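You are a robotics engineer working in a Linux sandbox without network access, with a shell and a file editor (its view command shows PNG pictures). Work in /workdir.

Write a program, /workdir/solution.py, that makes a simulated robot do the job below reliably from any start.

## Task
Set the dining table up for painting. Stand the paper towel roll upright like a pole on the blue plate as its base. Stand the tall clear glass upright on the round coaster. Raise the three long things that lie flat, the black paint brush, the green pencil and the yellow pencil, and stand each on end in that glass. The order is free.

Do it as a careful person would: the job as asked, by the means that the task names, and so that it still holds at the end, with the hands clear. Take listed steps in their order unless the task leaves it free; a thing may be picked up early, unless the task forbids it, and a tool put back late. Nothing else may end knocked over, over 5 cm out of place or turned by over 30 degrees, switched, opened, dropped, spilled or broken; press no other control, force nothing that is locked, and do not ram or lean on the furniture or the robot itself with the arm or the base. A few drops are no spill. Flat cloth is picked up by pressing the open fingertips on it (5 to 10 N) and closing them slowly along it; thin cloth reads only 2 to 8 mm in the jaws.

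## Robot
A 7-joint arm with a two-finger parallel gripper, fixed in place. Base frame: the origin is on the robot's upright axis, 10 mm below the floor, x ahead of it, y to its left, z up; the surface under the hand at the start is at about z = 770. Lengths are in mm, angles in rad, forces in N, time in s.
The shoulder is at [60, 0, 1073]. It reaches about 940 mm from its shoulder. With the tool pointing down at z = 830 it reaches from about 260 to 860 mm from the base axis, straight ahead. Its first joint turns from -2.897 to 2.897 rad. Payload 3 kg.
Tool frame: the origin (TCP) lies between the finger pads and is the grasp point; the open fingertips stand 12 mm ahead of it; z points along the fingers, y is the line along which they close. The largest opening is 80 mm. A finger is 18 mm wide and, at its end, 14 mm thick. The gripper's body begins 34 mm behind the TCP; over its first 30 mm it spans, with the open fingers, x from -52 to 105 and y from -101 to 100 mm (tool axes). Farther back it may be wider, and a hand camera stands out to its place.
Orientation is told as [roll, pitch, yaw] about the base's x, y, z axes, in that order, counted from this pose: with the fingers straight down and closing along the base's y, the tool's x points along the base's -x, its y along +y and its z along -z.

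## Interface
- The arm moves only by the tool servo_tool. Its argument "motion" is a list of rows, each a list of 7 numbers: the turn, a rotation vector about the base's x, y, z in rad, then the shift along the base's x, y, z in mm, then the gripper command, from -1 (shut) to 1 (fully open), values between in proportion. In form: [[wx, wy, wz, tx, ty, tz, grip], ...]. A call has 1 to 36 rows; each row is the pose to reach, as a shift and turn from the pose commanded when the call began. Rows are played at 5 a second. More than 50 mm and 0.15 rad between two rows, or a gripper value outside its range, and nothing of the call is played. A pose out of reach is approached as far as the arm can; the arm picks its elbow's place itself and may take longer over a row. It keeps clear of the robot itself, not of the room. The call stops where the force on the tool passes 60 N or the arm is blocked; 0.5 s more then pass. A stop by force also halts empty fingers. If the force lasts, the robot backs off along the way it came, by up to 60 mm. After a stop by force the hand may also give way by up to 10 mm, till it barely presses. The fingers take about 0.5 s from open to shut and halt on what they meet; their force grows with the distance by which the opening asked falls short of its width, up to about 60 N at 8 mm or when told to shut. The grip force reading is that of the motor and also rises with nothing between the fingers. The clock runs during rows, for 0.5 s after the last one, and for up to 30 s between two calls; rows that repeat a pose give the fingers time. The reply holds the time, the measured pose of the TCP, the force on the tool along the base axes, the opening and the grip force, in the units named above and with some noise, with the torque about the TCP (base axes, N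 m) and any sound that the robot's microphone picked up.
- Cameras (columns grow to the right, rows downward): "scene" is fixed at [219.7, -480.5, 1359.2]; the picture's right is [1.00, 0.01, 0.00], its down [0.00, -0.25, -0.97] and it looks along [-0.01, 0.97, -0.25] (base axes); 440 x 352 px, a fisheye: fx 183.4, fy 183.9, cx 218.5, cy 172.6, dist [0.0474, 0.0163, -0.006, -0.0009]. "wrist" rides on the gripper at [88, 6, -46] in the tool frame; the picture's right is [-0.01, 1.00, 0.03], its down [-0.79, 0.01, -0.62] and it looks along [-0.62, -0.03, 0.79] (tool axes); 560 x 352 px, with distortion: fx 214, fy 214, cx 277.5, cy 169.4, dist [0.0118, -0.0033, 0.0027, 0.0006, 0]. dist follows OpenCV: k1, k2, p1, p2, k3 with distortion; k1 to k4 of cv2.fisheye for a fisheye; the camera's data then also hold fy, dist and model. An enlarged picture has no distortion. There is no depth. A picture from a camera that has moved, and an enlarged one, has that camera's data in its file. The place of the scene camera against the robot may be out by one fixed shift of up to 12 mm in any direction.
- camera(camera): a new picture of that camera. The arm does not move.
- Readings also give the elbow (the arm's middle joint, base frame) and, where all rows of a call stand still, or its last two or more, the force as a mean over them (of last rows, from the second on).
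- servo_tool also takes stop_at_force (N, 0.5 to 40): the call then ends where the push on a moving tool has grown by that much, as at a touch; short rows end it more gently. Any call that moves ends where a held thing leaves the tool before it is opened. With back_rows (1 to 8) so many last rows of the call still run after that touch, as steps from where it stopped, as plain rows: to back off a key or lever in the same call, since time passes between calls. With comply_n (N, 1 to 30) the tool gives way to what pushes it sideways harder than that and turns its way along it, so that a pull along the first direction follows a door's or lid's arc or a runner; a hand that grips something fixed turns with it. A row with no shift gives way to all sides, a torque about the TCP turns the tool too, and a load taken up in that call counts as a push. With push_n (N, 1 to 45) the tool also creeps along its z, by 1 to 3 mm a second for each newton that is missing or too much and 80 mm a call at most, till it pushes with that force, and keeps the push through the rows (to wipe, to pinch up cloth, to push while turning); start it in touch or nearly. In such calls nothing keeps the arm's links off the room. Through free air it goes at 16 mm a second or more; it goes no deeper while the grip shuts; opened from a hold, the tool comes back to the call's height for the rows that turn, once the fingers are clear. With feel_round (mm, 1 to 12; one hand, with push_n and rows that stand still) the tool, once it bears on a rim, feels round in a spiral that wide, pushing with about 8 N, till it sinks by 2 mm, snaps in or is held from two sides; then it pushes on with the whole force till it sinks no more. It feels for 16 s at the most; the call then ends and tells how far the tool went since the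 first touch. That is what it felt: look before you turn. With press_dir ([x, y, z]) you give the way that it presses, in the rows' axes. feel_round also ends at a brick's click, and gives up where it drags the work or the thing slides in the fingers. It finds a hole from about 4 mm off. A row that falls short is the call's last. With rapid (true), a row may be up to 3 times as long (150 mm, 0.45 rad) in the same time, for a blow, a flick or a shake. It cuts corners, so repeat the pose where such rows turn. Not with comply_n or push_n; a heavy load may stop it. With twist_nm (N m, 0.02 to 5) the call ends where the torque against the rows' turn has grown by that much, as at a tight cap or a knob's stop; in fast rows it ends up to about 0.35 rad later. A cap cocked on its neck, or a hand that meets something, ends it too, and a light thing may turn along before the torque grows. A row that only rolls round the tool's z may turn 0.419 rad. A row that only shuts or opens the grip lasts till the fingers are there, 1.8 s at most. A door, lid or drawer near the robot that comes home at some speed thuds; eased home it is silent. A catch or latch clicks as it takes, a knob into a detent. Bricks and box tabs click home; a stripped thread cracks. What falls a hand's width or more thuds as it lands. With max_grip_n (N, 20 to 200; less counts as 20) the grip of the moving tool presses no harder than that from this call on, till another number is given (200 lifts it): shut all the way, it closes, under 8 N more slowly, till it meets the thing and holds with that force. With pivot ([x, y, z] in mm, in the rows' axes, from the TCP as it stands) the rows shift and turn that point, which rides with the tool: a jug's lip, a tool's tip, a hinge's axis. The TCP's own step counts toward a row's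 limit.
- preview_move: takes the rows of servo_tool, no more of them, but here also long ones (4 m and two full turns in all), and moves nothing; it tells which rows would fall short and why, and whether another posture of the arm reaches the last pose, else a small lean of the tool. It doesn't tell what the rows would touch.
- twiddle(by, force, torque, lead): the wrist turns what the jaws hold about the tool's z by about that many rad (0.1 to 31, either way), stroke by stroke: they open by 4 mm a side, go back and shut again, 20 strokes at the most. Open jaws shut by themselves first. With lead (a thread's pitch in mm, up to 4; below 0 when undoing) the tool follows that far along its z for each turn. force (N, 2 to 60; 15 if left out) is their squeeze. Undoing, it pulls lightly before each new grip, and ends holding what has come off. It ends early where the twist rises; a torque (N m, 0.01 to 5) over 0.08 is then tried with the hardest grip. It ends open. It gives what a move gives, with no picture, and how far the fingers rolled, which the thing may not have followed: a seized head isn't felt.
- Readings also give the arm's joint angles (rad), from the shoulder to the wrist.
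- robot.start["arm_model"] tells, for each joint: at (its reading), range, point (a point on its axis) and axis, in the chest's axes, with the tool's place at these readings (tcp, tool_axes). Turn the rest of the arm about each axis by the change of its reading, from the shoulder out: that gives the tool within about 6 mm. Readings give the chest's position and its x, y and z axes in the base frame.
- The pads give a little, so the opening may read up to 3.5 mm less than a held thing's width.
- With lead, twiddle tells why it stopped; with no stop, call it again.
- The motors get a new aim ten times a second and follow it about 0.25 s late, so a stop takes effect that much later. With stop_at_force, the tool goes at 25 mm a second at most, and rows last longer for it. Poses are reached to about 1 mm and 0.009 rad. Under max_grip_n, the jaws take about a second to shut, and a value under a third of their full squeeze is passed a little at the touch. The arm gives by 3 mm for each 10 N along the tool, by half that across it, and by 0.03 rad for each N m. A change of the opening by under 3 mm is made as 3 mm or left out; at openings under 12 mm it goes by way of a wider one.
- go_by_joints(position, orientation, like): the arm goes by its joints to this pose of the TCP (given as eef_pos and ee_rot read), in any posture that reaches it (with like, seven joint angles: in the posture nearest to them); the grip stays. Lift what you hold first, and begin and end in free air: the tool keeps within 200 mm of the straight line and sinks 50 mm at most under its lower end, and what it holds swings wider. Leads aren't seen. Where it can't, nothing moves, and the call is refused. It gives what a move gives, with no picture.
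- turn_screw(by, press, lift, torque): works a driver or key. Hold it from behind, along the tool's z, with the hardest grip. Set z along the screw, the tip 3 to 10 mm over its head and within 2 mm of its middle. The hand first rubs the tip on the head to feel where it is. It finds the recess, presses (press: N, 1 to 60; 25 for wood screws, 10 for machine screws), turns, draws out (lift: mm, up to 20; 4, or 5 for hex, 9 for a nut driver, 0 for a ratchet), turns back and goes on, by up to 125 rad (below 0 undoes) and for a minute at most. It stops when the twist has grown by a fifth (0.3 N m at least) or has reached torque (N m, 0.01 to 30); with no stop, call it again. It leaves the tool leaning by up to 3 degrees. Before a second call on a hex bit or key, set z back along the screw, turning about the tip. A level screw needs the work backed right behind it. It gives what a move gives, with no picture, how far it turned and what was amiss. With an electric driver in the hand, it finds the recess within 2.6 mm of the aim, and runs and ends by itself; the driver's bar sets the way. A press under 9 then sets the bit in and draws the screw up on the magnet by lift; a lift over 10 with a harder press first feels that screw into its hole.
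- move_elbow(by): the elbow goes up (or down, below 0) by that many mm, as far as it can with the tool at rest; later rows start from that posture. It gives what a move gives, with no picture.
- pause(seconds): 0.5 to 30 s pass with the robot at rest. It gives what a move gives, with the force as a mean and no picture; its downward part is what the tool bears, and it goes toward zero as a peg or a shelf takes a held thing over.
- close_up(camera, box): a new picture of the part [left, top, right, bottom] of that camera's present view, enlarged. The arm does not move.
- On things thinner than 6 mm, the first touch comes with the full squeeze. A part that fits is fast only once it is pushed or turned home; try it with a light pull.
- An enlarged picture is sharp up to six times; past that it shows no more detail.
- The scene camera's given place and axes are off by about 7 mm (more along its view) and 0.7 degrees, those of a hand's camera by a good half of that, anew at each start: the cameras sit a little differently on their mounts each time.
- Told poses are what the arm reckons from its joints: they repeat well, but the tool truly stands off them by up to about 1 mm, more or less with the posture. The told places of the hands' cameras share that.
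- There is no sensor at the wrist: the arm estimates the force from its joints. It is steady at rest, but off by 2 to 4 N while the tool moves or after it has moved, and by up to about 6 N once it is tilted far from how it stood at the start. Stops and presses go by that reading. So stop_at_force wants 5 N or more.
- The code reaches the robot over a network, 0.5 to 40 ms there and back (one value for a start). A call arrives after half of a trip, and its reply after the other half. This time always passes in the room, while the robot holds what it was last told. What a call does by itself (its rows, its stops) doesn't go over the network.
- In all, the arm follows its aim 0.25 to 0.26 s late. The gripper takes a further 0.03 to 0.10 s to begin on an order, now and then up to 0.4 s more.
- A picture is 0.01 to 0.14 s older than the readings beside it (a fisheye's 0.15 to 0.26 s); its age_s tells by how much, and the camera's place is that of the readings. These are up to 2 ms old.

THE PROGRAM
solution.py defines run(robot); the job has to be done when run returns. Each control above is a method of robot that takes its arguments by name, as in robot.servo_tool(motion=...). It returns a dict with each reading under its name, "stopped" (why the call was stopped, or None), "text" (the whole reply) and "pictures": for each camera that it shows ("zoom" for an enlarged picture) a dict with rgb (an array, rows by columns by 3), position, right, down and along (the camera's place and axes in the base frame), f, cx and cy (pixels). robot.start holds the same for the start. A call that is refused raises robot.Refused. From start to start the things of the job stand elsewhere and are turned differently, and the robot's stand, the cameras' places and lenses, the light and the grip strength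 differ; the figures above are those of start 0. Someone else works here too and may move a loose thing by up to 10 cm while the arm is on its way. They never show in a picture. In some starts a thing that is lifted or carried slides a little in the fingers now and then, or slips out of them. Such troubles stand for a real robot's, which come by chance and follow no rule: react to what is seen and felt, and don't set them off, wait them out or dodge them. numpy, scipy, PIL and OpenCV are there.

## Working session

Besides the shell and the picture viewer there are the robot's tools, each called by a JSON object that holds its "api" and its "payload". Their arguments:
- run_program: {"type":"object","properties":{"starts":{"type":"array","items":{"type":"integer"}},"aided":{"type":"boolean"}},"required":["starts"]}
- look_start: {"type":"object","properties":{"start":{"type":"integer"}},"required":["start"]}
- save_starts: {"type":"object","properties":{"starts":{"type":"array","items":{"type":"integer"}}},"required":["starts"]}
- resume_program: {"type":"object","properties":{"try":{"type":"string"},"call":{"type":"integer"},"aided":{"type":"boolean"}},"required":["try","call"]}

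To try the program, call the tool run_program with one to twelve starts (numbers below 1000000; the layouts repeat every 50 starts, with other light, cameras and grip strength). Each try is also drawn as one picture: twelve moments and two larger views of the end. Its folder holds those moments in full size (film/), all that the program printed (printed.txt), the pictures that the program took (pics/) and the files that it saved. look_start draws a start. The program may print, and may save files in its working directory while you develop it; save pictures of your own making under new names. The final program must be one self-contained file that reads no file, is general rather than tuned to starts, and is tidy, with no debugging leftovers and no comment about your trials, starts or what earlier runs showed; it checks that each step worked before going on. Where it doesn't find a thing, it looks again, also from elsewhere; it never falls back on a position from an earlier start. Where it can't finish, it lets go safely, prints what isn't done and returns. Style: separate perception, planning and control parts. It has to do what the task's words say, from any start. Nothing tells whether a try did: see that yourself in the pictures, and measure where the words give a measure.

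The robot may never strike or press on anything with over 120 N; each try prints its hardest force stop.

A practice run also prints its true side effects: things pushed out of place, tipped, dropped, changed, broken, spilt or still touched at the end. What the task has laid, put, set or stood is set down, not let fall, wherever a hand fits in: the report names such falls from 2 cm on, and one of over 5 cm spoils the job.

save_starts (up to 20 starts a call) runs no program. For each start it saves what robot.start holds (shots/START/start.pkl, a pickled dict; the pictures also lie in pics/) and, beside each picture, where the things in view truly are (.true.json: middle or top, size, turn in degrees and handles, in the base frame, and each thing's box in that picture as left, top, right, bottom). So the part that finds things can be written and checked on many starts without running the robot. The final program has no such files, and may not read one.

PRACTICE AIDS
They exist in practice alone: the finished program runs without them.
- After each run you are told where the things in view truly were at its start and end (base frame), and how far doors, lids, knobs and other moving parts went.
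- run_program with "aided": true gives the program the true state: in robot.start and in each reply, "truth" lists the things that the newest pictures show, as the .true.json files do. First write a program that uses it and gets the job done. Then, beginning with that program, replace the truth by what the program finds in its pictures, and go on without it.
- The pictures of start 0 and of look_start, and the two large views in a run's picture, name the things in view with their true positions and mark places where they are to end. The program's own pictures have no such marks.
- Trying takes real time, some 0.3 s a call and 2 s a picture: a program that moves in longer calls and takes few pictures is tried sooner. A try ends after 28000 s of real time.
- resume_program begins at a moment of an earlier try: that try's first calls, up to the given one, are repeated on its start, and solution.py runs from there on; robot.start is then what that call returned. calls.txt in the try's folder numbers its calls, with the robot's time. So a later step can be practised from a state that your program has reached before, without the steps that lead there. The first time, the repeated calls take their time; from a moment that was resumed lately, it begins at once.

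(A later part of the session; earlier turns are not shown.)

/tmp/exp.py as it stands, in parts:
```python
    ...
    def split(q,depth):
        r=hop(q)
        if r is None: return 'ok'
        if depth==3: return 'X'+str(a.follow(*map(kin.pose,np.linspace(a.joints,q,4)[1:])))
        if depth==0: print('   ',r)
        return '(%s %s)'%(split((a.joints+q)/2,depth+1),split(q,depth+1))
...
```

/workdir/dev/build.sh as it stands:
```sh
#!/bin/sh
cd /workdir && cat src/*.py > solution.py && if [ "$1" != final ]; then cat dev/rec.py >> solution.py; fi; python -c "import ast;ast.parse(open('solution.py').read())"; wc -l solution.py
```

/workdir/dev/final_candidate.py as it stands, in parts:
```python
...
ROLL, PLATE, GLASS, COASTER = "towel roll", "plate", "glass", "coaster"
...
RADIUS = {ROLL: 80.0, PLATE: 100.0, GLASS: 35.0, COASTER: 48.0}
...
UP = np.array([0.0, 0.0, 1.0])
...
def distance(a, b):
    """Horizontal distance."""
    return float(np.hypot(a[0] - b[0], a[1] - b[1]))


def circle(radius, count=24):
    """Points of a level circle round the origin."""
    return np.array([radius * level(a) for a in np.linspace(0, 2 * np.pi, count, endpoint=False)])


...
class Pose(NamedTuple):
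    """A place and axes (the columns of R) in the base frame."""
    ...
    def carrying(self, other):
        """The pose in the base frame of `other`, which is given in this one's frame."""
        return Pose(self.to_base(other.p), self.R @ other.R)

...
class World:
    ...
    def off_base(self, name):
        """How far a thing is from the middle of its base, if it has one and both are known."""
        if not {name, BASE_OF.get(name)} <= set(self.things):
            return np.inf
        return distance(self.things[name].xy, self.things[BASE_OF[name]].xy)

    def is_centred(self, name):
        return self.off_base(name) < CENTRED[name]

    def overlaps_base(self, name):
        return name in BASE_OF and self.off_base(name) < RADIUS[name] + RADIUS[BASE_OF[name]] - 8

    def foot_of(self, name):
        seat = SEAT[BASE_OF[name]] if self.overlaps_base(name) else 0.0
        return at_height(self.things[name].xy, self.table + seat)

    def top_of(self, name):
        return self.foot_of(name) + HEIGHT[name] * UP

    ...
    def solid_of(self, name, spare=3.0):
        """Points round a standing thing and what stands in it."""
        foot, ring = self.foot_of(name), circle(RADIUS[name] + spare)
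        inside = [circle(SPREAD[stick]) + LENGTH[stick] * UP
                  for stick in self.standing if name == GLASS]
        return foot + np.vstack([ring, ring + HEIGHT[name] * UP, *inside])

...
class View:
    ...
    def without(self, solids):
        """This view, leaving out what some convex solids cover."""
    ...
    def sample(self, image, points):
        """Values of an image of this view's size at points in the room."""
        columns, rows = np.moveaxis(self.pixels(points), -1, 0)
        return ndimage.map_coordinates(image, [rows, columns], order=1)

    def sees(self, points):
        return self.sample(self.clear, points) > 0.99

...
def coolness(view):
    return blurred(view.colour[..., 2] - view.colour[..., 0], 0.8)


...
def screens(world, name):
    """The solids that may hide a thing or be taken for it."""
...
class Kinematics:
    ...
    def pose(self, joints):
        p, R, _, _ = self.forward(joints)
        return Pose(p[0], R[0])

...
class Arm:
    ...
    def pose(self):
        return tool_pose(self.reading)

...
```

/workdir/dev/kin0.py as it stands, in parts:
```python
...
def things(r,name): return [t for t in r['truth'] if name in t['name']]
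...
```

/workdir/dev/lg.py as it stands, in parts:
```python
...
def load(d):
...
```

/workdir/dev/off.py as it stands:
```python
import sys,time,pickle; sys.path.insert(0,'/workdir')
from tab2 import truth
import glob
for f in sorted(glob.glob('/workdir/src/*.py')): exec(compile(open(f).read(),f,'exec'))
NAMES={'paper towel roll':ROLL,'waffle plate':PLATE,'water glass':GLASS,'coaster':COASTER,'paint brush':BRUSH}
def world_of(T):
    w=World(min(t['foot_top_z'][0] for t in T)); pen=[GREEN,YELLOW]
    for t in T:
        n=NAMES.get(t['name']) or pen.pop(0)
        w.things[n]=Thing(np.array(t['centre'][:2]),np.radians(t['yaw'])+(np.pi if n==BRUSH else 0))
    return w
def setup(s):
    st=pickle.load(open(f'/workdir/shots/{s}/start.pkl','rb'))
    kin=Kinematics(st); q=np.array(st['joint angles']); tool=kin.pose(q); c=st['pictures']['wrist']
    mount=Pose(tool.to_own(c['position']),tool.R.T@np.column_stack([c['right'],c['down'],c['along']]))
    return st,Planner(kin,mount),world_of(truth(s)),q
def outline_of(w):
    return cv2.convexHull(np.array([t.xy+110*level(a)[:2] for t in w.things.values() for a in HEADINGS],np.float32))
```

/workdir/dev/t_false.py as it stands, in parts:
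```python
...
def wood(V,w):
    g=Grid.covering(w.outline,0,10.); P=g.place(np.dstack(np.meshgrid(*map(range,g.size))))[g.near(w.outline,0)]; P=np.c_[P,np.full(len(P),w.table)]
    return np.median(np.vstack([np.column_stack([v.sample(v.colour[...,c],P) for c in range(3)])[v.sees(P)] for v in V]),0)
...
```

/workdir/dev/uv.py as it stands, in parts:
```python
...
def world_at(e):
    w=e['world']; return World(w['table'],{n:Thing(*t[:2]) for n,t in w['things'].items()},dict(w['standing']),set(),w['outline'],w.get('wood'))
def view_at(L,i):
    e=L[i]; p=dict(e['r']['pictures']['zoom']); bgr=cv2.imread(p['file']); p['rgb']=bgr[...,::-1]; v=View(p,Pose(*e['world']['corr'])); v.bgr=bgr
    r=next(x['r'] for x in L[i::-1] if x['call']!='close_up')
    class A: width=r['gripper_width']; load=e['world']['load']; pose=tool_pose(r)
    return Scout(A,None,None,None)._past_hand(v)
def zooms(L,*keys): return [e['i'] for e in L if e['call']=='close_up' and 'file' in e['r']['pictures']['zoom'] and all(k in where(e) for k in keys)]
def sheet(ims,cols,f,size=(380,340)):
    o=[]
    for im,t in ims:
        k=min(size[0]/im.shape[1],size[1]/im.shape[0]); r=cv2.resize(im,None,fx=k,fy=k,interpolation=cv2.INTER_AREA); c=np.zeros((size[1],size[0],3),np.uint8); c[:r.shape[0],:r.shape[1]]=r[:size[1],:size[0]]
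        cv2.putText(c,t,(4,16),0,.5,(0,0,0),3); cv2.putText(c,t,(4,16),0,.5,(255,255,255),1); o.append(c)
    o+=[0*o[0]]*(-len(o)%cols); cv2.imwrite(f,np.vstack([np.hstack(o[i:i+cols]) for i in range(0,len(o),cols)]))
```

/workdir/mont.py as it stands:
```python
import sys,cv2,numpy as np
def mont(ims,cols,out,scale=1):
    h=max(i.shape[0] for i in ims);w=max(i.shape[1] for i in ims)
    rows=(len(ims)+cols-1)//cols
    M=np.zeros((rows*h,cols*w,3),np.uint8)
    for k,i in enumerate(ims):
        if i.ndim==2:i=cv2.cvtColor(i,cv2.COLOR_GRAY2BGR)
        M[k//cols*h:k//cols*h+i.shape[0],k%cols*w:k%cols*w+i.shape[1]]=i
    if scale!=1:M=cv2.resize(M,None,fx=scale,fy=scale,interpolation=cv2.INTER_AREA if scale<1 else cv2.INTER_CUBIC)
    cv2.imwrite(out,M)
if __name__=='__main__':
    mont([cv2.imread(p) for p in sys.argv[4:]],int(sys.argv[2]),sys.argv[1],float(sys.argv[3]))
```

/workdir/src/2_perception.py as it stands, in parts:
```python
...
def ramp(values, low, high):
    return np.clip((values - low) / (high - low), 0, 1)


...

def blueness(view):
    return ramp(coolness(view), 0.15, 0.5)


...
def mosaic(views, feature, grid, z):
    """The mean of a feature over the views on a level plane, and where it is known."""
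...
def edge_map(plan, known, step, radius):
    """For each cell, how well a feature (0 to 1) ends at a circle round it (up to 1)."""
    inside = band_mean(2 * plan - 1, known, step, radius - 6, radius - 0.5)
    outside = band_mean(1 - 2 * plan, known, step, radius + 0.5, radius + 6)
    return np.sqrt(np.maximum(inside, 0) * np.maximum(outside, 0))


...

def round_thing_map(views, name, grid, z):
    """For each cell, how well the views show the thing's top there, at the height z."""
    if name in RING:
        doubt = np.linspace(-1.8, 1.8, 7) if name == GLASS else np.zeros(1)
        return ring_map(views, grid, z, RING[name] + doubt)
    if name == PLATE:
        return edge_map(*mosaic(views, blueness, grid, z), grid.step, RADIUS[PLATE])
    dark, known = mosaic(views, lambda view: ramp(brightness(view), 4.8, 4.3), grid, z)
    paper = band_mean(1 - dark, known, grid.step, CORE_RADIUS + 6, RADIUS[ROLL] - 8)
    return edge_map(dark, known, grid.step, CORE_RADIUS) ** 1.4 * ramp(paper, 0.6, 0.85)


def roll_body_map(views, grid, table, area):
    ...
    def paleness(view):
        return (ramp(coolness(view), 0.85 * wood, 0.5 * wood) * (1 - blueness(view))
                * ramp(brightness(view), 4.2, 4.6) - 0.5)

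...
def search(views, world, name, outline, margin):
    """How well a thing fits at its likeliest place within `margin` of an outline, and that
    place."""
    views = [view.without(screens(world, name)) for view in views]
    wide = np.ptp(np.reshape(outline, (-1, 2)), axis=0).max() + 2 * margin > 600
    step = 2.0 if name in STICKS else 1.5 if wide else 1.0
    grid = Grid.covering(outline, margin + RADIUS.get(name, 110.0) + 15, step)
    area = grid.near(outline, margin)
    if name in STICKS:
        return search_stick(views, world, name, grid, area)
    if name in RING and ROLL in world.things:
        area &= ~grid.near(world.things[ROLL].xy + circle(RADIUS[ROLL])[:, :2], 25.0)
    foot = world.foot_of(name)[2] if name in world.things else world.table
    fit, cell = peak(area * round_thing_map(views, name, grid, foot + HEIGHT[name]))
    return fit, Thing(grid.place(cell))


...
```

{"api": "run_program", "payload": {"starts": [542,543,544,545,546,547,548,549,550,551,552,553]}}

```text
start 542: the program ran to its end; ended at 403 s after 241 calls; force stops 0; side effects: none; picture: runs/056_start542/film.png
truly, at the start (base frame, mm): paper towel roll middle [776.0, -399.0, 901.0], turned -145.0 degrees; waffle plate middle [425.0, -610.0, 774.0], turned 136.0 degrees; water glass middle [751.0, -157.0, 831.0], turned -87.0 degrees; coaster middle [391.0, -120.0, 765.0], turned -45.0 degrees; paint brush middle [260.0, -327.0, 770.0], turned 60.0 degrees; pencil middle [808.0, -19.0, 765.0], turned 58.0 degrees; pencil middle [606.0, -53.0, 765.0], turned -71.0 degrees
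truly, at the end (base frame, mm): paper towel roll middle [426.0, -611.0, 915.0], turned -146.0 degrees; waffle plate middle [425.0, -610.0, 774.0], turned 136.0 degrees; water glass middle [388.0, -116.0, 838.0], turned -131.0 degrees; coaster middle [387.0, -116.0, 765.0], turned -44.0 degrees; paint brush middle [392.0, -126.0, 885.0], turned -81.0 degrees; pencil middle [390.0, -96.0, 860.0], turned -165.0 degrees; pencil middle [397.0, -131.0, 861.0], turned 100.0 degrees
yellow pencil: it has turned in the fingers by -6 degrees
yellow pencil: it has turned in the fingers by 7 degrees
brush: the arm was stopped: stopped in row 4: the held thing left the tool; the commanded pose is now the measured one
The table is set up for painting.

start 543: the program ran to its end; ended at 323 s after 204 calls; force stops 0; side effects: none; picture: runs/056_start543/film.png
truly, at the start (base frame, mm): paper towel roll middle [866.0, -69.0, 890.0], turned 2.0 degrees; waffle plate middle [652.0, -319.0, 763.0], turned 175.0 degrees; water glass middle [775.0, 151.0, 821.0], turned -11.0 degrees; coaster middle [581.0, 36.0, 754.0], turned 91.0 degrees; paint brush middle [374.0, -305.0, 759.0], turned 101.0 degrees; pencil middle [716.0, 349.0, 755.0], turned -12.0 degrees; pencil middle [521.0, 220.0, 755.0], turned 45.0 degrees
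truly, at the end (base frame, mm): paper towel roll middle [651.0, -320.0, 903.0], turned -1.0 degrees; waffle plate middle [651.0, -319.0, 763.0], turned 175.0 degrees; water glass middle [582.0, 36.0, 828.0], turned -11.0 degrees; coaster middle [581.0, 36.0, 754.0], turned 91.0 degrees; paint brush middle [585.0, 29.0, 877.0], turned 120.0 degrees; pencil middle [565.0, 53.0, 853.0], turned -56.0 degrees; pencil middle [586.0, 59.0, 853.0], turned 84.0 degrees
The table is set up for painting.

start 544: the program ran to its end; ended at 426 s after 237 calls; force stops 0; side effects: none; picture: runs/056_start544/film.png
truly, at the start (base frame, mm): paper towel roll middle [878.0, 141.0, 899.0], turned -96.0 degrees; waffle plate middle [415.0, -370.0, 772.0], turned 82.0 degrees; water glass middle [661.0, 366.0, 830.0], turned -94.0 degrees; coaster middle [730.0, -20.0, 763.0], turned 66.0 degrees; paint brush middle [584.0, -160.0, 768.0], turned 162.0 degrees; pencil middle [567.0, 274.0, 763.0], turned 0.0 degrees; pencil middle [505.0, 220.0, 763.0], turned -10.0 degrees
truly, at the end (base frame, mm): paper towel roll middle [410.0, -371.0, 913.0], turned 150.0 degrees; waffle plate middle [408.0, -371.0, 772.0], turned 83.0 degrees; water glass middle [730.0, -21.0, 837.0], turned -95.0 degrees; coaster middle [730.0, -20.0, 763.0], turned 66.0 degrees; paint brush middle [729.0, -25.0, 886.0], turned 75.0 degrees; pencil middle [737.0, 2.0, 861.0], turned 74.0 degrees; pencil middle [717.0, 0.0, 861.0], turned 109.0 degrees
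towel roll: it does not bear where it should
brush: it has turned in the fingers by 4 degrees
The table is set up for painting.

start 545: the program ran to its end; ended at 492 s after 315 calls; force stops 0; side effects: none; picture: runs/056_start545/film.png
truly, at the start (base frame, mm): paper towel roll middle [741.0, 103.0, 906.0], turned 3.0 degrees; waffle plate middle [766.0, -184.0, 779.0], turned 56.0 degrees; water glass middle [688.0, 466.0, 836.0], turned 120.0 degrees; coaster middle [529.0, -4.0, 770.0], turned 63.0 degrees; paint brush middle [362.0, -118.0, 774.0], turned -109.0 degrees; pencil middle [558.0, 402.0, 770.0], turned 158.0 degrees; pencil middle [470.0, 188.0, 770.0], turned -11.0 degrees
truly, at the end (base frame, mm): paper towel roll middle [765.0, -184.0, 919.0], turned 1.0 degrees; waffle plate middle [765.0, -184.0, 779.0], turned 56.0 degrees; water glass middle [529.0, -4.0, 843.0], turned 75.0 degrees; coaster middle [529.0, -4.0, 770.0], turned 63.0 degrees; paint brush middle [531.0, -8.0, 892.0], turned 105.0 degrees; pencil middle [521.0, 19.0, 868.0], turned 109.0 degrees
green pencil: the arm was stopped: the held thing left the tool; the commanded pose is now the measured one
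yellow pencil: the arm was stopped: the held thing left the tool; the commanded pose is now the measured one
brush: it has turned in the fingers by 5 degrees
green pencil: it was felt to stand in the glass, but can't be seen there
The table is set up for painting.

start 546: the program ran to its end; ended at 676 s after 536 calls; force stops 0; side effects: none; picture: runs/056_start546/film.png
truly, at the start (base frame, mm): paper towel roll middle [802.0, 150.0, 904.0], turned -78.0 degrees; waffle plate middle [835.0, -260.0, 778.0], turned 63.0 degrees; water glass middle [810.0, 336.0, 835.0], turned 136.0 degrees; coaster middle [607.0, 196.0, 768.0], turned -36.0 degrees; paint brush middle [566.0, -301.0, 773.0], turned 123.0 degrees; pencil middle [696.0, 479.0, 769.0], turned 82.0 degrees; pencil middle [495.0, 283.0, 769.0], turned -2.0 degrees
truly, at the end (base frame, mm): paper towel roll middle [835.0, -264.0, 917.0], turned -86.0 degrees; waffle plate middle [835.0, -264.0, 778.0], turned 64.0 degrees; water glass middle [608.0, 196.0, 842.0], turned 91.0 degrees; coaster middle [607.0, 196.0, 768.0], turned -36.0 degrees; paint brush middle [612.0, 188.0, 891.0], turned 120.0 degrees; pencil middle [596.0, 216.0, 867.0], turned -61.0 degrees; pencil middle [623.0, 216.0, 867.0], turned -119.0 degrees
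towel roll: the plate was not found
brush: it has turned in the fingers by 8 degrees
towel roll: the plate was not found
towel roll: the plate was not found
towel roll: the plate was not found
green pencil: it was felt to stand in the glass, but can't be seen there
towel roll: the plate was not found
towel roll: the plate was not found
Not in place: towel roll

start 547: the program ran to its end; ended at 386 s after 230 calls; force stops 0; side effects: none; picture: runs/056_start547/film.png
truly, at the start (base frame, mm): paper towel roll middle [863.0, 48.0, 895.0], turned 146.0 degrees; waffle plate middle [503.0, -354.0, 768.0], turned 82.0 degrees; water glass middle [699.0, 309.0, 826.0], turned 143.0 degrees; coaster middle [658.0, -32.0, 759.0], turned 93.0 degrees; paint brush middle [490.0, -99.0, 764.0], turned 40.0 degrees; pencil middle [690.0, 464.0, 759.0], turned -170.0 degrees; pencil middle [434.0, 393.0, 759.0], turned 171.0 degrees
truly, at the end (base frame, mm): paper towel roll middle [503.0, -353.0, 910.0], turned 66.0 degrees; waffle plate middle [503.0, -354.0, 768.0], turned 82.0 degrees; water glass middle [659.0, -35.0, 833.0], turned 143.0 degrees; coaster middle [658.0, -32.0, 759.0], turned 93.0 degrees; paint brush middle [650.0, -38.0, 882.0], turned 91.0 degrees; pencil middle [651.0, -12.0, 857.0], turned 103.0 degrees; pencil middle [672.0, -46.0, 853.0], turned 77.0 degrees
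brush: the brush is no longer where it was
The table is set up for painting.

start 548: the program ran to its end; ended at 439 s after 272 calls; force stops 0; side effects: none; picture: runs/056_start548/film.png
truly, at the start (base frame, mm): paper towel roll middle [864.0, 180.0, 906.0], turned -6.0 degrees; waffle plate middle [772.0, -283.0, 779.0], turned -79.0 degrees; water glass middle [794.0, 402.0, 837.0], turned -115.0 degrees; coaster middle [608.0, 6.0, 770.0], turned -35.0 degrees; paint brush middle [457.0, -224.0, 775.0], turned -95.0 degrees; pencil middle [623.0, 408.0, 770.0], turned -58.0 degrees; pencil middle [480.0, 337.0, 770.0], turned 50.0 degrees
truly, at the end (base frame, mm): paper towel roll middle [773.0, -284.0, 920.0], turned -1.0 degrees; waffle plate middle [774.0, -283.0, 779.0], turned -79.0 degrees; water glass middle [608.0, 6.0, 844.0], turned -166.0 degrees; coaster middle [608.0, 6.0, 770.0], turned -35.0 degrees; paint brush middle [606.0, 0.0, 893.0], turned 76.0 degrees; pencil middle [610.0, 31.0, 868.0], turned -111.0 degrees; pencil middle [622.0, 21.0, 868.0], turned 42.0 degrees
glass: it slid in the fingers or met something
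green pencil: it was felt to stand in the glass, but can't be seen there
The table is set up for painting.

start 549: the program ran to its end; ended at 476 s after 283 calls; force stops 0; side effects: none; picture: runs/056_start549/film.png
truly, at the start (base frame, mm): paper towel roll middle [890.0, -18.0, 905.0], turned -22.0 degrees; waffle plate middle [820.0, -321.0, 778.0], turned 17.0 degrees; water glass middle [585.0, 353.0, 836.0], turned -25.0 degrees; coaster middle [461.0, 77.0, 769.0], turned -50.0 degrees; paint brush middle [486.0, -300.0, 774.0], turned -177.0 degrees; pencil middle [652.0, 242.0, 770.0], turned 84.0 degrees; pencil middle [602.0, 198.0, 770.0], turned -109.0 degrees
truly, at the end (base frame, mm): paper towel roll middle [821.0, -323.0, 919.0], turned -22.0 degrees; waffle plate middle [821.0, -324.0, 778.0], turned 17.0 degrees; water glass middle [461.0, 77.0, 843.0], turned -25.0 degrees; coaster middle [461.0, 77.0, 769.0], turned -50.0 degrees; paint brush middle [459.0, 78.0, 892.0], turned 135.0 degrees; pencil middle [439.0, 88.0, 867.0], turned -23.0 degrees; pencil middle [477.0, 60.0, 867.0], turned 135.0 degrees
yellow pencil: the fingers stand 0 mm apart
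green pencil: it was felt to stand in the glass, but can't be seen there
The table is set up for painting.

start 550: the program ran to its end; ended at 486 s after 295 calls; force stops 0; side effects: none; picture: runs/056_start550/film.png
truly, at the start (base frame, mm): paper towel roll middle [930.0, -127.0, 909.0], turned -68.0 degrees; waffle plate middle [463.0, -316.0, 782.0], turned 75.0 degrees; water glass middle [827.0, 341.0, 840.0], turned -133.0 degrees; coaster middle [672.0, -10.0, 773.0], turned -169.0 degrees; paint brush middle [405.0, -22.0, 778.0], turned -22.0 degrees; pencil middle [536.0, 393.0, 774.0], turned -68.0 degrees; pencil middle [413.0, 271.0, 774.0], turned 69.0 degrees
truly, at the end (base frame, mm): paper towel roll middle [463.0, -315.0, 924.0], turned -121.0 degrees; waffle plate middle [462.0, -315.0, 782.0], turned 75.0 degrees; water glass middle [672.0, -16.0, 847.0], turned 152.0 degrees; coaster middle [672.0, -11.0, 773.0], turned -169.0 degrees; paint brush middle [672.0, -5.0, 895.0], turned 97.0 degrees; pencil middle [662.0, -24.0, 866.0], turned -13.0 degrees
towel roll: it does not bear where it should
brush: the arm was stopped: stopped in row 4: the held thing left the tool; the commanded pose is now the measured one
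brush: the arm was stopped: the held thing left the tool; the commanded pose is now the measured one
brush: it has turned in the fingers by 4 degrees
The table is set up for painting.

start 551: the program ran to its end; ended at 360 s after 226 calls; force stops 0; side effects: none; picture: runs/056_start551/film.png
truly, at the start (base frame, mm): paper towel roll middle [793.0, -125.0, 893.0], turned -97.0 degrees; waffle plate middle [776.0, -346.0, 766.0], turned -79.0 degrees; water glass middle [783.0, 7.0, 824.0], turned -53.0 degrees; coaster middle [596.0, -65.0, 757.0], turned -162.0 degrees; paint brush middle [418.0, -259.0, 762.0], turned 116.0 degrees; pencil middle [757.0, 209.0, 757.0], turned -151.0 degrees; pencil middle [491.0, 182.0, 757.0], turned 3.0 degrees
truly, at the end (base frame, mm): paper towel roll middle [775.0, -347.0, 907.0], turned -98.0 degrees; waffle plate middle [776.0, -347.0, 766.0], turned -79.0 degrees; water glass middle [596.0, -65.0, 831.0], turned -53.0 degrees; coaster middle [596.0, -65.0, 757.0], turned -162.0 degrees; paint brush middle [591.0, -68.0, 880.0], turned 45.0 degrees; pencil middle [618.0, -59.0, 856.0], turned -96.0 degrees
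brush: the arm was stopped: stopped in row 4: the held thing left the tool; the commanded pose is now the measured one
The table is set up for painting.

start 552: the program ran to its end; ended at 400 s after 231 calls; force stops 0; side effects: none; picture: runs/056_start552/film.png
truly, at the start (base frame, mm): paper towel roll middle [874.0, 152.0, 891.0], turned 79.0 degrees; waffle plate middle [819.0, -274.0, 765.0], turned -171.0 degrees; water glass middle [845.0, 381.0, 822.0], turned -126.0 degrees; coaster middle [625.0, -4.0, 755.0], turned 170.0 degrees; paint brush middle [483.0, -255.0, 760.0], turned -49.0 degrees; pencil middle [745.0, 368.0, 756.0], turned 108.0 degrees; pencil middle [494.0, 161.0, 756.0], turned -134.0 degrees
truly, at the end (base frame, mm): paper towel roll middle [819.0, -285.0, 905.0], turned 62.0 degrees; waffle plate middle [819.0, -287.0, 765.0], turned -169.0 degrees; water glass middle [626.0, -3.0, 829.0], turned 127.0 degrees; coaster middle [625.0, -4.0, 755.0], turned 170.0 degrees; paint brush middle [628.0, -10.0, 878.0], turned 64.0 degrees; pencil middle [626.0, 21.0, 854.0], turned -87.0 degrees; pencil middle [603.0, -1.0, 853.0], turned 58.0 degrees
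towel roll: it does not bear where it should
The table is set up for painting.

start 553: the program ran to its end; ended at 543 s after 445 calls; force stops 0; side effects: none; picture: runs/056_start553/film.png
truly, at the start (base frame, mm): paper towel roll middle [842.0, 121.0, 901.0], turned -160.0 degrees; waffle plate middle [821.0, -248.0, 774.0], turned -179.0 degrees; water glass middle [686.0, 322.0, 832.0], turned 14.0 degrees; coaster middle [591.0, -99.0, 765.0], turned -6.0 degrees; paint brush middle [500.0, 74.0, 770.0], turned -108.0 degrees; pencil middle [557.0, 500.0, 765.0], turned -43.0 degrees; pencil middle [459.0, 254.0, 765.0], turned 21.0 degrees
truly, at the end (base frame, mm): paper towel roll middle [820.0, -249.0, 915.0], turned -160.0 degrees; waffle plate middle [821.0, -249.0, 774.0], turned -179.0 degrees; water glass middle [592.0, -99.0, 839.0], turned 14.0 degrees; coaster middle [591.0, -99.0, 765.0], turned -6.0 degrees; paint brush middle [591.0, -107.0, 888.0], turned 89.0 degrees; pencil middle [593.0, -75.0, 863.0], turned 86.0 degrees; pencil middle [611.0, -85.0, 863.0], turned 38.0 degrees
towel roll: the plate was not found
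towel roll: the plate was not found
towel roll: the plate was not found
towel roll: the plate was not found
towel roll: the plate was not found
Not in place: towel roll
```

```bash
cd /workdir && ls runs/056_start553 runs/056_start553/pics | head -30; ls runs/056_start553/pics | wc -l; sed -n 50,100p runs/056_start553/calls.txt | cut -c1-150; cat dev/lg.py
```

```text
runs/056_start553:
calls.txt
film
film.png
pics
printed.txt
solution.py

runs/056_start553/pics:
000_scene.json
000_scene.png
000_wrist.json
000_wrist.png
002_zoom.json
002_zoom.png
003_zoom.json
003_zoom.png
004_zoom.json
004_zoom.png
005_zoom.json
005_zoom.png
007_zoom.json
007_zoom.png
008_zoom.json
008_zoom.png
009_zoom.json
009_zoom.png
010_zoom.json
010_zoom.png
013_zoom.json
524
50 69.6 s go_by_joints
51 69.6 s close_up
52 72.0 s go_by_joints
53 72.0 s close_up
54 74.0 s servo_tool
55 75.1 s go_by_joints
56 75.1 s close_up
57 79.2 s servo_tool
58 80.5 s servo_tool
59 82.0 s servo_tool
60 97.8 s servo_tool
61 97.8 s close_up
62 101.1 s servo_tool
63 102.2 s servo_tool
64 103.3 s servo_tool
65 104.5 s servo_tool
66 104.5 s close_up
67 106.0 s servo_tool
68 107.1 s servo_tool
69 110.0 s go_by_joints
70 110.0 s close_up
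71 110.1 s close_up
72 110.1 s close_up
73 110.1 s close_up
74 110.1 s close_up
75 112.8 s go_by_joints
76 112.8 s close_up
77 116.5 s go_by_joints
78 116.5 s close_up
79 119.2 s go_by_joints
80 120.2 s go_by_joints
81 120.2 s close_up
82 122.2 s go_by_joints
83 122.2 s close_up
84 123.8 s go_by_joints
85 123.8 s close_up
86 128.0 s servo_tool
87 128.0 s close_up
88 129.4 s servo_tool
89 130.3 s servo_tool
90 148.2 s servo_tool
91 148.2 s close_up
92 150.9 s servo_tool
93 152.0 s servo_tool
94 152.9 s servo_tool
95 154.4 s servo_tool
96 156.0 s go_by_joints
97 156.8 s go_by_joints
98 156.8 s close_up
99 158.7 s go_by_joints
100 158.7 s close_up
exec(open('/workdir/dev/off.py').read())
import os
def load(d):
    L=pickle.load(open(d+'/log.pkl','rb')); fs=sorted(glob.glob(d+'/pics/*.png'),key=lambda f:(int(os.path.basename(f).split('_')[0]),f))
    k=0
    for i,e in enumerate(L):
        e['i']=i
        for c in sorted(e['r']['pictures']):
            if k<len(fs):
                assert c in fs[k],(c,fs[k]); e['r']['pictures'][c]['file']=fs[k]
            k+=1
    return L
def where(e): return '/'.join(a+(':'+b[:3] if b else '') for a,b in e['stack'] if a not in('run','_play','__init__','g','work','attempt','achieve','_carefully','aimed_at','_close_up','<listcomp>','<genexpr>'))
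```

```bash
cd /workdir && dev/build.sh
```

```text
2207 solution.py
```

{"api": "run_program", "payload": {"starts": [546,553]}}

```text
start 546: the program ran to its end; ended at 402 s after 296 calls; force stops 0; side effects: none; picture: runs/057_start546/film.png
truly, at the start (base frame, mm): paper towel roll middle [802.0, 150.0, 904.0], turned -78.0 degrees; waffle plate middle [835.0, -260.0, 778.0], turned 63.0 degrees; water glass middle [810.0, 336.0, 835.0], turned 136.0 degrees; coaster middle [607.0, 196.0, 768.0], turned -36.0 degrees; paint brush middle [566.0, -301.0, 773.0], turned 123.0 degrees; pencil middle [696.0, 479.0, 769.0], turned 82.0 degrees; pencil middle [495.0, 283.0, 769.0], turned -2.0 degrees
truly, at the end (base frame, mm): paper towel roll middle [839.0, -258.0, 917.0], turned -91.0 degrees; waffle plate middle [840.0, -258.0, 778.0], turned 58.0 degrees; water glass middle [614.0, 193.0, 842.0], turned 87.0 degrees; coaster middle [608.0, 196.0, 768.0], turned -36.0 degrees; paint brush middle [610.0, 197.0, 891.0], turned 77.0 degrees; pencil middle [604.0, 215.0, 867.0], turned -71.0 degrees; pencil middle [636.0, 189.0, 866.0], turned 130.0 degrees
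towel roll: the plate was not found
yellow pencil: it has turned in the fingers by -4 degrees
brush: it has turned in the fingers by 7 degrees
The table is set up for painting.

start 553: the program ran to its end; ended at 569 s after 461 calls; force stops 0; side effects: none; picture: runs/057_start553/film.png
truly, at the start (base frame, mm): paper towel roll middle [842.0, 121.0, 901.0], turned -160.0 degrees; waffle plate middle [821.0, -248.0, 774.0], turned -179.0 degrees; water glass middle [686.0, 322.0, 832.0], turned 14.0 degrees; coaster middle [591.0, -99.0, 765.0], turned -6.0 degrees; paint brush middle [500.0, 74.0, 770.0], turned -108.0 degrees; pencil middle [557.0, 500.0, 765.0], turned -43.0 degrees; pencil middle [459.0, 254.0, 765.0], turned 21.0 degrees
truly, at the end (base frame, mm): paper towel roll middle [821.0, -249.0, 915.0], turned -161.0 degrees; waffle plate middle [821.0, -249.0, 774.0], turned -179.0 degrees; water glass middle [591.0, -99.0, 839.0], turned 14.0 degrees; coaster middle [591.0, -99.0, 765.0], turned -6.0 degrees; paint brush middle [591.0, -106.0, 888.0], turned 89.0 degrees; pencil middle [592.0, -74.0, 863.0], turned 86.0 degrees; pencil middle [610.0, -85.0, 863.0], turned 41.0 degrees
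towel roll: the plate was not found
towel roll: the plate was not found
towel roll: the plate was not found
towel roll: the plate was not found
towel roll: the plate was not found
Not in place: towel roll
```

```bash
cd /workdir && export OMP_NUM_THREADS=1 OPENBLAS_NUM_THREADS=1 && awk '$1>=66 && $1<=130' runs/057_start553/dbg.txt | head -50; python - <<'E'
exec(open('/workdir/dev/uv.py').read())
ims=[]
for d in ('553','546'):
    L=load('runs/057_start'+d); z=zooms(L,'look_at:pla'); print(z)
    ims+=[(view_at(L,i).bgr,d+':'+str(i)) for i in z[:8]]
sheet(ims,4,'/tmp/s.png',(376,235))
E
```

```text
67 carried <_carry_column None
68 search plate<find_near 0.92 (819.7 -246.5 h0)
69 touch <move_column 0.72
73 search towel roll<roll_is_lifted 0.87 (819.1 -250.2 h0)
76 travel <look_at Move(c5.2 h0 t0.00)
77 search plate<find_near 0.42 (829.1 -243.0 h0)
81 search plate<find_near 0.33 (829.8 -242.5 h0)
82 travel <look_at Move(c5.2 h0 t0.00)
83 search plate<find_near 0.52 (822.2 -250.1 h0)
84 travel <look_at Move(c0.9 h0 t0.00)
85 search towel roll<find_near 0.86 (819.4 -250.6 h0)
87 travel <look_at Move(c0.7 h0 t0.00)
88 search coaster<find_near 0.84 (590.3 -99.0 h0)
89 travel <look_at Move(c0.7 h0 t0.00)
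90 search glass<find_near 0.94 (685.3 321.6 h0)
91 travel <_approach Move(c1.2 h270 t0.30)
92 search glass<find_near 0.92 (685.8 322.0 h0)
92 still_there glass<confirm True
93 touch <_take_column None
94 search glass<find_near 0.82 (685.0 322.0 h0)
94 still_there glass<confirm True
95 grip <_take_column 68.20
97 carried <_carry_column None
98 search coaster<find_near 0.80 (590.0 -99.4 h0)
99 touch <move_column 0.17
104 travel <look_at Move(c3.7 h0 t0.00)
105 search coaster<find_near 0.82 (591.0 -98.6 h0)
106 travel <look_at Move(c0.6 h0 t0.00)
107 search glass<find_near 0.92 (590.0 -98.4 h0)
108 travel <look_at Move(c0.7 h0 t0.00)
109 search green pencil<find_near 0.87 (555.9 500.1 h137)
110 travel <look_at Move(c1.8 h0 t0.00)
111 search green pencil<find_near 0.91 (556.5 498.8 h137)
113 travel <_approach Move(c1.5 h137 t0.30)
114 still_there green pencil<confirm True
115 touch <_fingers_to_table 0.71
117 grip <_take_stick 6.20
119 travel <look_at Move(c1.4 h0 t0.00)
120 search glass<find_near 0.93 (591.0 -97.9 h0)
121 travel <_insert Move(c1.0 h270 t0.30)
122 droop green pencil<droop_of -0.00
124 touch <_insert 0.82
[58, 77, 83, 195, 201, 208]
[53, 72, 78, 84, 95, 101, 107, 272, 278, 284]
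```

View /tmp/s.png

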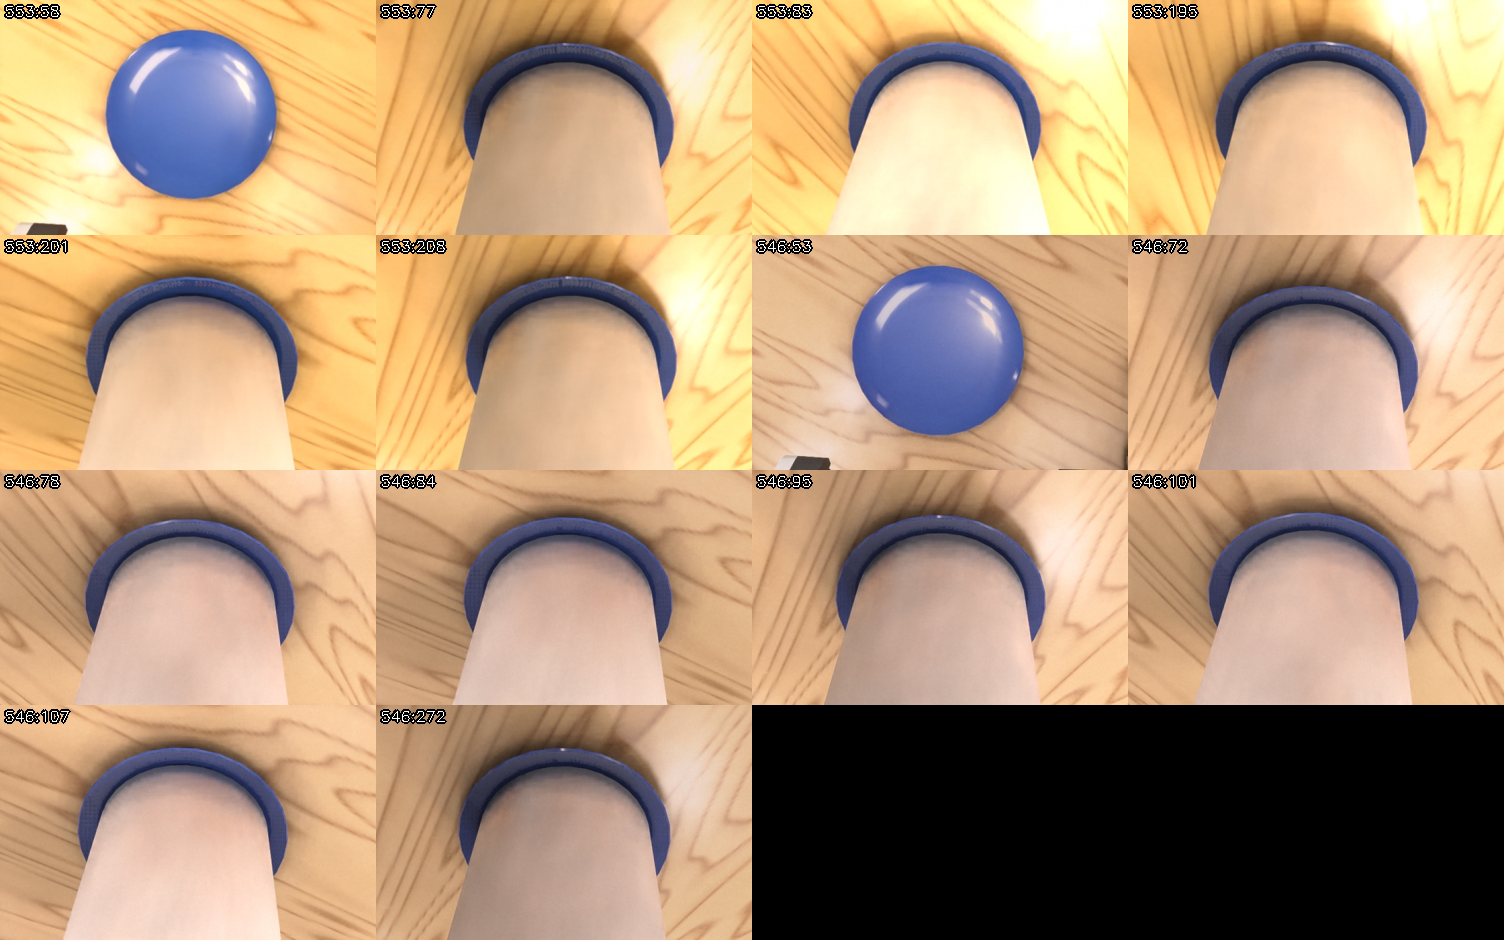

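```bash
cd /workdir && export OMP_NUM_THREADS=1 OPENBLAS_NUM_THREADS=1 && cat > dev/t_blue.py <<'E'
exec(open('/workdir/dev/uv.py').read())
rows=[]
for d in sorted(glob.glob('runs/0[3-5]*')):
    if not os.path.exists(d+'/log.pkl'): continue
    try:
        L=load(d); z=zooms(L,'look_at:pla')
    except Exception as e: continue
    for i in z:
        try: w=world_at(L[i]); v=view_at(L,i)
        except Exception: continue
        if w.wood is None or not w.is_centred(ROLL) or w.off_base(ROLL)>6: continue
        c=coolness(v); u=v.without(screens(w,PLATE)); ring=w.top_of(PLATE)+circle(93,90); out=w.top_of(PLATE)+circle(110,90)
        if u.sees(ring).sum()<10: continue
        a=v.sample(c,ring)[u.sees(ring)]; b=v.sample(c,out)[u.sees(out)]
        way=(v.pose.p-w.foot_of(ROLL))*[1,1,0]; way/=np.linalg.norm(way)
        pp=w.foot_of(ROLL)+80*way+np.outer(np.arange(20,90,5),UP)
        rows.append((d[5:],i,*np.percentile(a,[20,50]),np.median(b),np.percentile(b,90),np.median(v.sample(c,pp)),w.wood[2]-w.wood[0],np.percentile(c[::4,::4],30)))
seen={}
for r in sorted(rows,key=lambda r:r[3]): seen.setdefault(r[0].split('start')[1],r)
R=list(seen.values()); print(len(rows),len(R)); print('rim20 rim50 out50 out90 paper wood view30')
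for r in R[:14]+R[-8:]: print(r[0],r[1],np.round(r[2:],2))
A=np.array([r[2:] for r in rows])
for k,n in ((5,'wood'),(6,'view30')):
    print(n,[np.round(np.polyfit(A[:,k],A[:,j],1),2) for j in (0,1,4)])
    for j,m in ((0,'rim20'),(1,'rim50'),(3,'out90'),(4,'paper')): print(' ',m,np.round(np.percentile(A[:,j]-A[:,k],[0,2,50,98,100]),2))
for j,m in ((0,'rim20'),(1,'rim50'),(3,'out90'),(4,'paper')): print('abs',m,np.round(np.percentile(A[:,j],[0,2,50,98,100]),2))
E
python dev/t_blue.py
```

```text
160 72
rim20 rim50 out50 out90 paper wood view30
039_start505 97 [-0.18 -0.02 -0.12  0.97 -0.07 -0.33 -0.31]
057_start553 77 [ 0.22  0.26 -0.76 -0.33 -0.42 -0.63 -0.72]
031_start474 76 [-0.13  0.31 -0.17 -0.11  0.81 -0.42 -0.33]
038_start491 88 [ 0.32  0.34 -0.47 -0.05 -0.36 -0.44 -0.33]
038_start490 90 [ 0.29  0.35 -0.71 -0.47 -0.41 -0.72 -0.7 ]
037_start483 102 [ 0.29  0.37 -0.53 -0.45 -0.36 -0.54 -0.53]
055_start534 82 [ 0.29  0.37 -0.57 -0.46 -0.23 -0.55 -0.56]
038_start497 92 [ 0.34  0.38 -0.48 -0.38 -0.33 -0.45 -0.47]
041_start499 91 [ 0.31  0.38 -0.74 -0.5  -0.41 -0.72 -0.75]
037_start480 178 [ 0.35  0.38 -0.53 -0.51 -0.41 -0.55 -0.55]
031_start466 89 [ 0.29  0.38 -0.43 -0.1  -0.28 -0.42 -0.38]
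044_start521 82 [ 0.31  0.39 -0.47 -0.23 -0.28 -0.42 -0.45]
057_start546 84 [ 0.32  0.39 -0.49 -0.47 -0.27 -0.46 -0.48]
055_start1634 82 [ 0.28  0.4  -0.56 -0.45 -0.32 -0.56 -0.57]
031_start472 223 [ 0.65  0.7  -0.32 -0.28 -0.12 -0.39 -0.38]
037_start481 194 [ 0.62  0.7  -0.42 -0.11 -0.16 -0.47 -0.43]
038_start496 77 [ 0.65  0.7  -0.25 -0.08 -0.04 -0.24 -0.26]
044_start525 217 [ 0.68  0.71 -0.29 -0.21 -0.22 -0.33 -0.33]
039_start501 80 [ 0.61  0.71 -0.37 -0.21 -0.12 -0.37 -0.36]
037_start476 95 [ 0.66  0.71 -0.38 -0.13 -0.08 -0.41 -0.39]
038_start488 118 [ 0.68  0.74 -0.27 -0.07 -0.11 -0.31 -0.26]
038_start495 72 [ 0.72  0.79 -0.34 -0.01 -0.05 -0.35 -0.35]
wood [array([0.71, 0.8 ]), array([0.68, 0.86]), array([0.84, 0.17])]
  rim20 [0.08 0.72 0.93 1.13 1.42]
  rim50 [0.31 0.79 0.99 1.2  1.46]
  out90 [-0.12 -0.    0.19  0.39  1.3 ]
  paper [-0.05  0.05  0.23  0.35  1.45]
view30 [array([0.62, 0.76]), array([0.59, 0.81]), array([0.76, 0.13])]
  rim20 [0.08 0.65 0.94 1.12 1.39]
  rim50 [0.29 0.73 1.   1.23 1.42]
  out90 [-0.01  0.02  0.18  0.4   1.28]
  paper [-0.13 -0.01  0.23  0.36  1.41]
abs rim20 [-0.34  0.23  0.5   0.71  1.11]
abs rim50 [-0.02  0.32  0.56  0.82  1.15]
abs out90 [-0.76 -0.71 -0.23 -0.01  0.97]
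abs paper [-0.46 -0.43 -0.21 -0.03  1.14]
```

```bash
cd /workdir && export OMP_NUM_THREADS=1 OPENBLAS_NUM_THREADS=1 && cp -r src /tmp/src_056 && python - <<'E'
f='/workdir/src/2_perception.py'; s=open(f).read()
def rep(a,b):
    global s
    assert s.count(a)==1,a; s=s.replace(a,b)
rep('''def blueness(view):
    return ramp(coolness(view), 0.15, 0.5)
''','''def blueness(view, wood):
    """How blue each pixel is (0 to 1); the wood's colour tells the picture's cast."""
    least = np.clip(float(wood[2] - wood[0]) + 0.5, 0.04, 0.25)
    return ramp(coolness(view) - np.float32(least), 0.0, 0.22)
''')
rep('def round_thing_map(views, name, grid, z):','def round_thing_map(views, wood, name, grid, z):')
rep('''        return edge_map(*mosaic(views, blueness, grid, z), grid.step, RADIUS[PLATE])
''','''        blue, known = mosaic(views, lambda view: blueness(view, wood), grid, z)
        return edge_map(blue, known, grid.step, RADIUS[PLATE])
''')
rep('''        return (ramp(coolness(view), 0.85 * wood, 0.5 * wood) * (1 - blueness(view))
''','''        cool = coolness(view)
        return (ramp(cool, 0.85 * wood, 0.5 * wood) * ramp(cool, 0.5, 0.15)
''')
rep('round_thing_map(views, name, grid, foot','round_thing_map(views, world.wood, name, grid, foot')
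open(f,'w').write(s)
E
cat > dev/t_blue2.py <<'E'
exec(open('/workdir/dev/uv.py').read())
new=blueness; old=lambda v,w: ramp(coolness(v),.15,.5)
def both(f):
    global blueness
    o=[]
    for blueness in (old,new): o.append(f())
    return o
R={'on':[],'bare':[],'carry':[],'none':[],'table':[],'table_none':[]}
for d in sorted(glob.glob('runs/0[3-5]*'))[int(sys.argv[1])::2]:
    if not os.path.exists(d+'/log.pkl') or d<'runs/037': continue
    try: L=load(d)
    except Exception as e: continue
    if not zooms(L,'look_at:pla'): continue
    for kind,z in (('look',zooms(L,'look_at:pla')),('carry',zooms(L,'confirm_base:tow')),('none',zooms(L,'look_at:bru')[:1]+zooms(L,'look_at:tow')[:1]+zooms(L,'seen_in_glass')[-1:])):
        for i in z:
            w=world_at(L[i]); v=view_at(L,i)
            if kind=='none':
                if PLATE not in w.things:
                    w.things[PLATE]=world_at(L[zooms(L,'look_at:pla')[0]]).things[PLATE]
                v=v.without([w.solid_of(PLATE,10)]); c=v.pose.p+v.pose.R[:,2]*(w.table-v.pose.p[2])/v.pose.R[2,2]; w.things.pop(ROLL,None)
            elif PLATE in w.things: c=w.things[PLATE].xy
            (a,ta),(b,tb)=both(lambda:search([v],w,PLATE,c[:2],110.))
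            R[kind if kind!='look' else 'on' if w.overlaps_base(ROLL) else 'bare'].append((a,b,distance(ta.xy,tb.xy),distance(c,ta.xy),distance(c,tb.xy),d[5:],i))
    z=zooms(L,'survey','wide_views')[:36]; k=zooms(L,'look_at:pla')[0]; w=world_at(L[k]); V=[view_at(L,i) for i in z]
    for v in V: v.pose=v.told.carrying(Pose(*L[k]['world']['corr']))
    c=w.things[PLATE].xy
    for kind,VV in (('table',V),('table_none',[v.without([w.solid_of(PLATE,15)]) for v in V])):
        (a,ta),(b,tb)=both(lambda:search(VV,w,PLATE,w.outline,140.)); R[kind].append((a,b,distance(ta.xy,tb.xy),distance(c,ta.xy),distance(c,tb.xy),d[5:],0))
pickle.dump(R,open('/tmp/b%s.pkl'%sys.argv[1],'wb'))
E
cat > /tmp/sum.py <<'E'
import pickle,numpy as np
A,B=[pickle.load(open('/tmp/b%d.pkl'%i,'rb')) for i in (0,1)]
for k in A:
    r=A[k]+B[k]; X=np.array([x[:5] for x in r]); print(k,len(r))
    for j,n in enumerate(('old','new','shift','old-prior','new-prior')):
        if j<2 or 'none' not in k: print('  ',n,np.round(np.percentile(X[:,j],[0,5,50,95,100]),2))
    for x in sorted(r,key=lambda x:-x[1] if 'none' in k else x[1])[:3]: print('      ',np.round(x[:5],2),x[5:])
E
(python dev/t_blue2.py 0 & python dev/t_blue2.py 1; wait); python /tmp/sum.py
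```

```text
on 144
   old [0.33 0.41 0.88 0.92 0.93]
   new [0.73 0.86 0.91 0.93 0.94]
   shift [ 0.02  0.06  0.36  7.43 16.13]
   old-prior [ 0.06  0.31  1.35  9.32 22.12]
   new-prior [ 0.03  0.22  1.11  5.16 14.34]
       [0.61 0.73 1.12 2.28 3.37] ('057_start546', 284)
       [0.35 0.82 8.55 8.24 0.97] ('057_start553', 195)
       [ 0.42  0.83  9.35 10.72  1.37] ('057_start553', 77)
bare 85
   old [0.69 0.76 0.88 0.92 0.93]
   new [0.81 0.84 0.91 0.93 0.94]
   shift [0.   0.   0.03 0.14 0.5 ]
   old-prior [0.06 0.16 0.56 1.72 7.54]
   new-prior [0.06 0.15 0.52 1.73 7.54]
       [0.69 0.81 0.37 1.54 1.59] ('038_start491', 55)
       [0.75 0.82 0.17 0.56 0.39] ('041_start510', 120)
       [0.69 0.82 0.5  0.75 1.23] ('038_start491', 66)
carry 73
   old [0.   0.   0.9  0.93 0.94]
   new [0.   0.   0.91 0.93 0.94]
   shift [  0.     0.     0.47   1.23 143.33]
   old-prior [  0.15   0.3    1.06  85.92 106.01]
   new-prior [  0.11   0.18   0.82  82.21 106.01]
       [ 0.    0.    0.   84.01 84.01] ('039_start500', 76)
       [ 0.    0.   39.08 49.11 19.24] ('044_start523', 92)
       [ 0.    0.    0.   93.29 93.29] ('039_start505', 86)
none 203
   old [0. 0. 0. 0. 0.]
   new [0. 0. 0. 0. 0.]
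       [  0.     0.     0.   101.96 101.96] ('037_start483', 252)
       [  0.     0.     0.   106.77 106.77] ('057_start553', 461)
       [  0.    0.    0.  318.2 318.2] ('037_start476', 58)
table 68
   old [0.54 0.58 0.77 0.83 0.84]
   new [0.7  0.72 0.82 0.85 0.86]
   shift [0.   0.01 0.05 0.65 0.85]
   old-prior [0.03 0.04 0.15 0.51 6.04]
   new-prior [0.03 0.04 0.17 0.57 6.06]
       [0.54 0.7  0.83 0.36 0.54] ('042_start499', 0)
       [0.7  0.7  0.03 6.04 6.06] ('041_start511', 0)
       [0.55 0.72 0.85 0.22 1.07] ('057_start553', 0)
table_none 68
   old [0. 0. 0. 0. 0.]
   new [0. 0. 0. 0. 0.]
       [ 0.    0.   12.72 11.15 11.85] ('037_start477', 0)
       [ 0.    0.   15.47 11.52  9.44] ('037_start478', 0)
       [  0.     0.   888.81 890.25  14.25] ('044_start519', 0)
```

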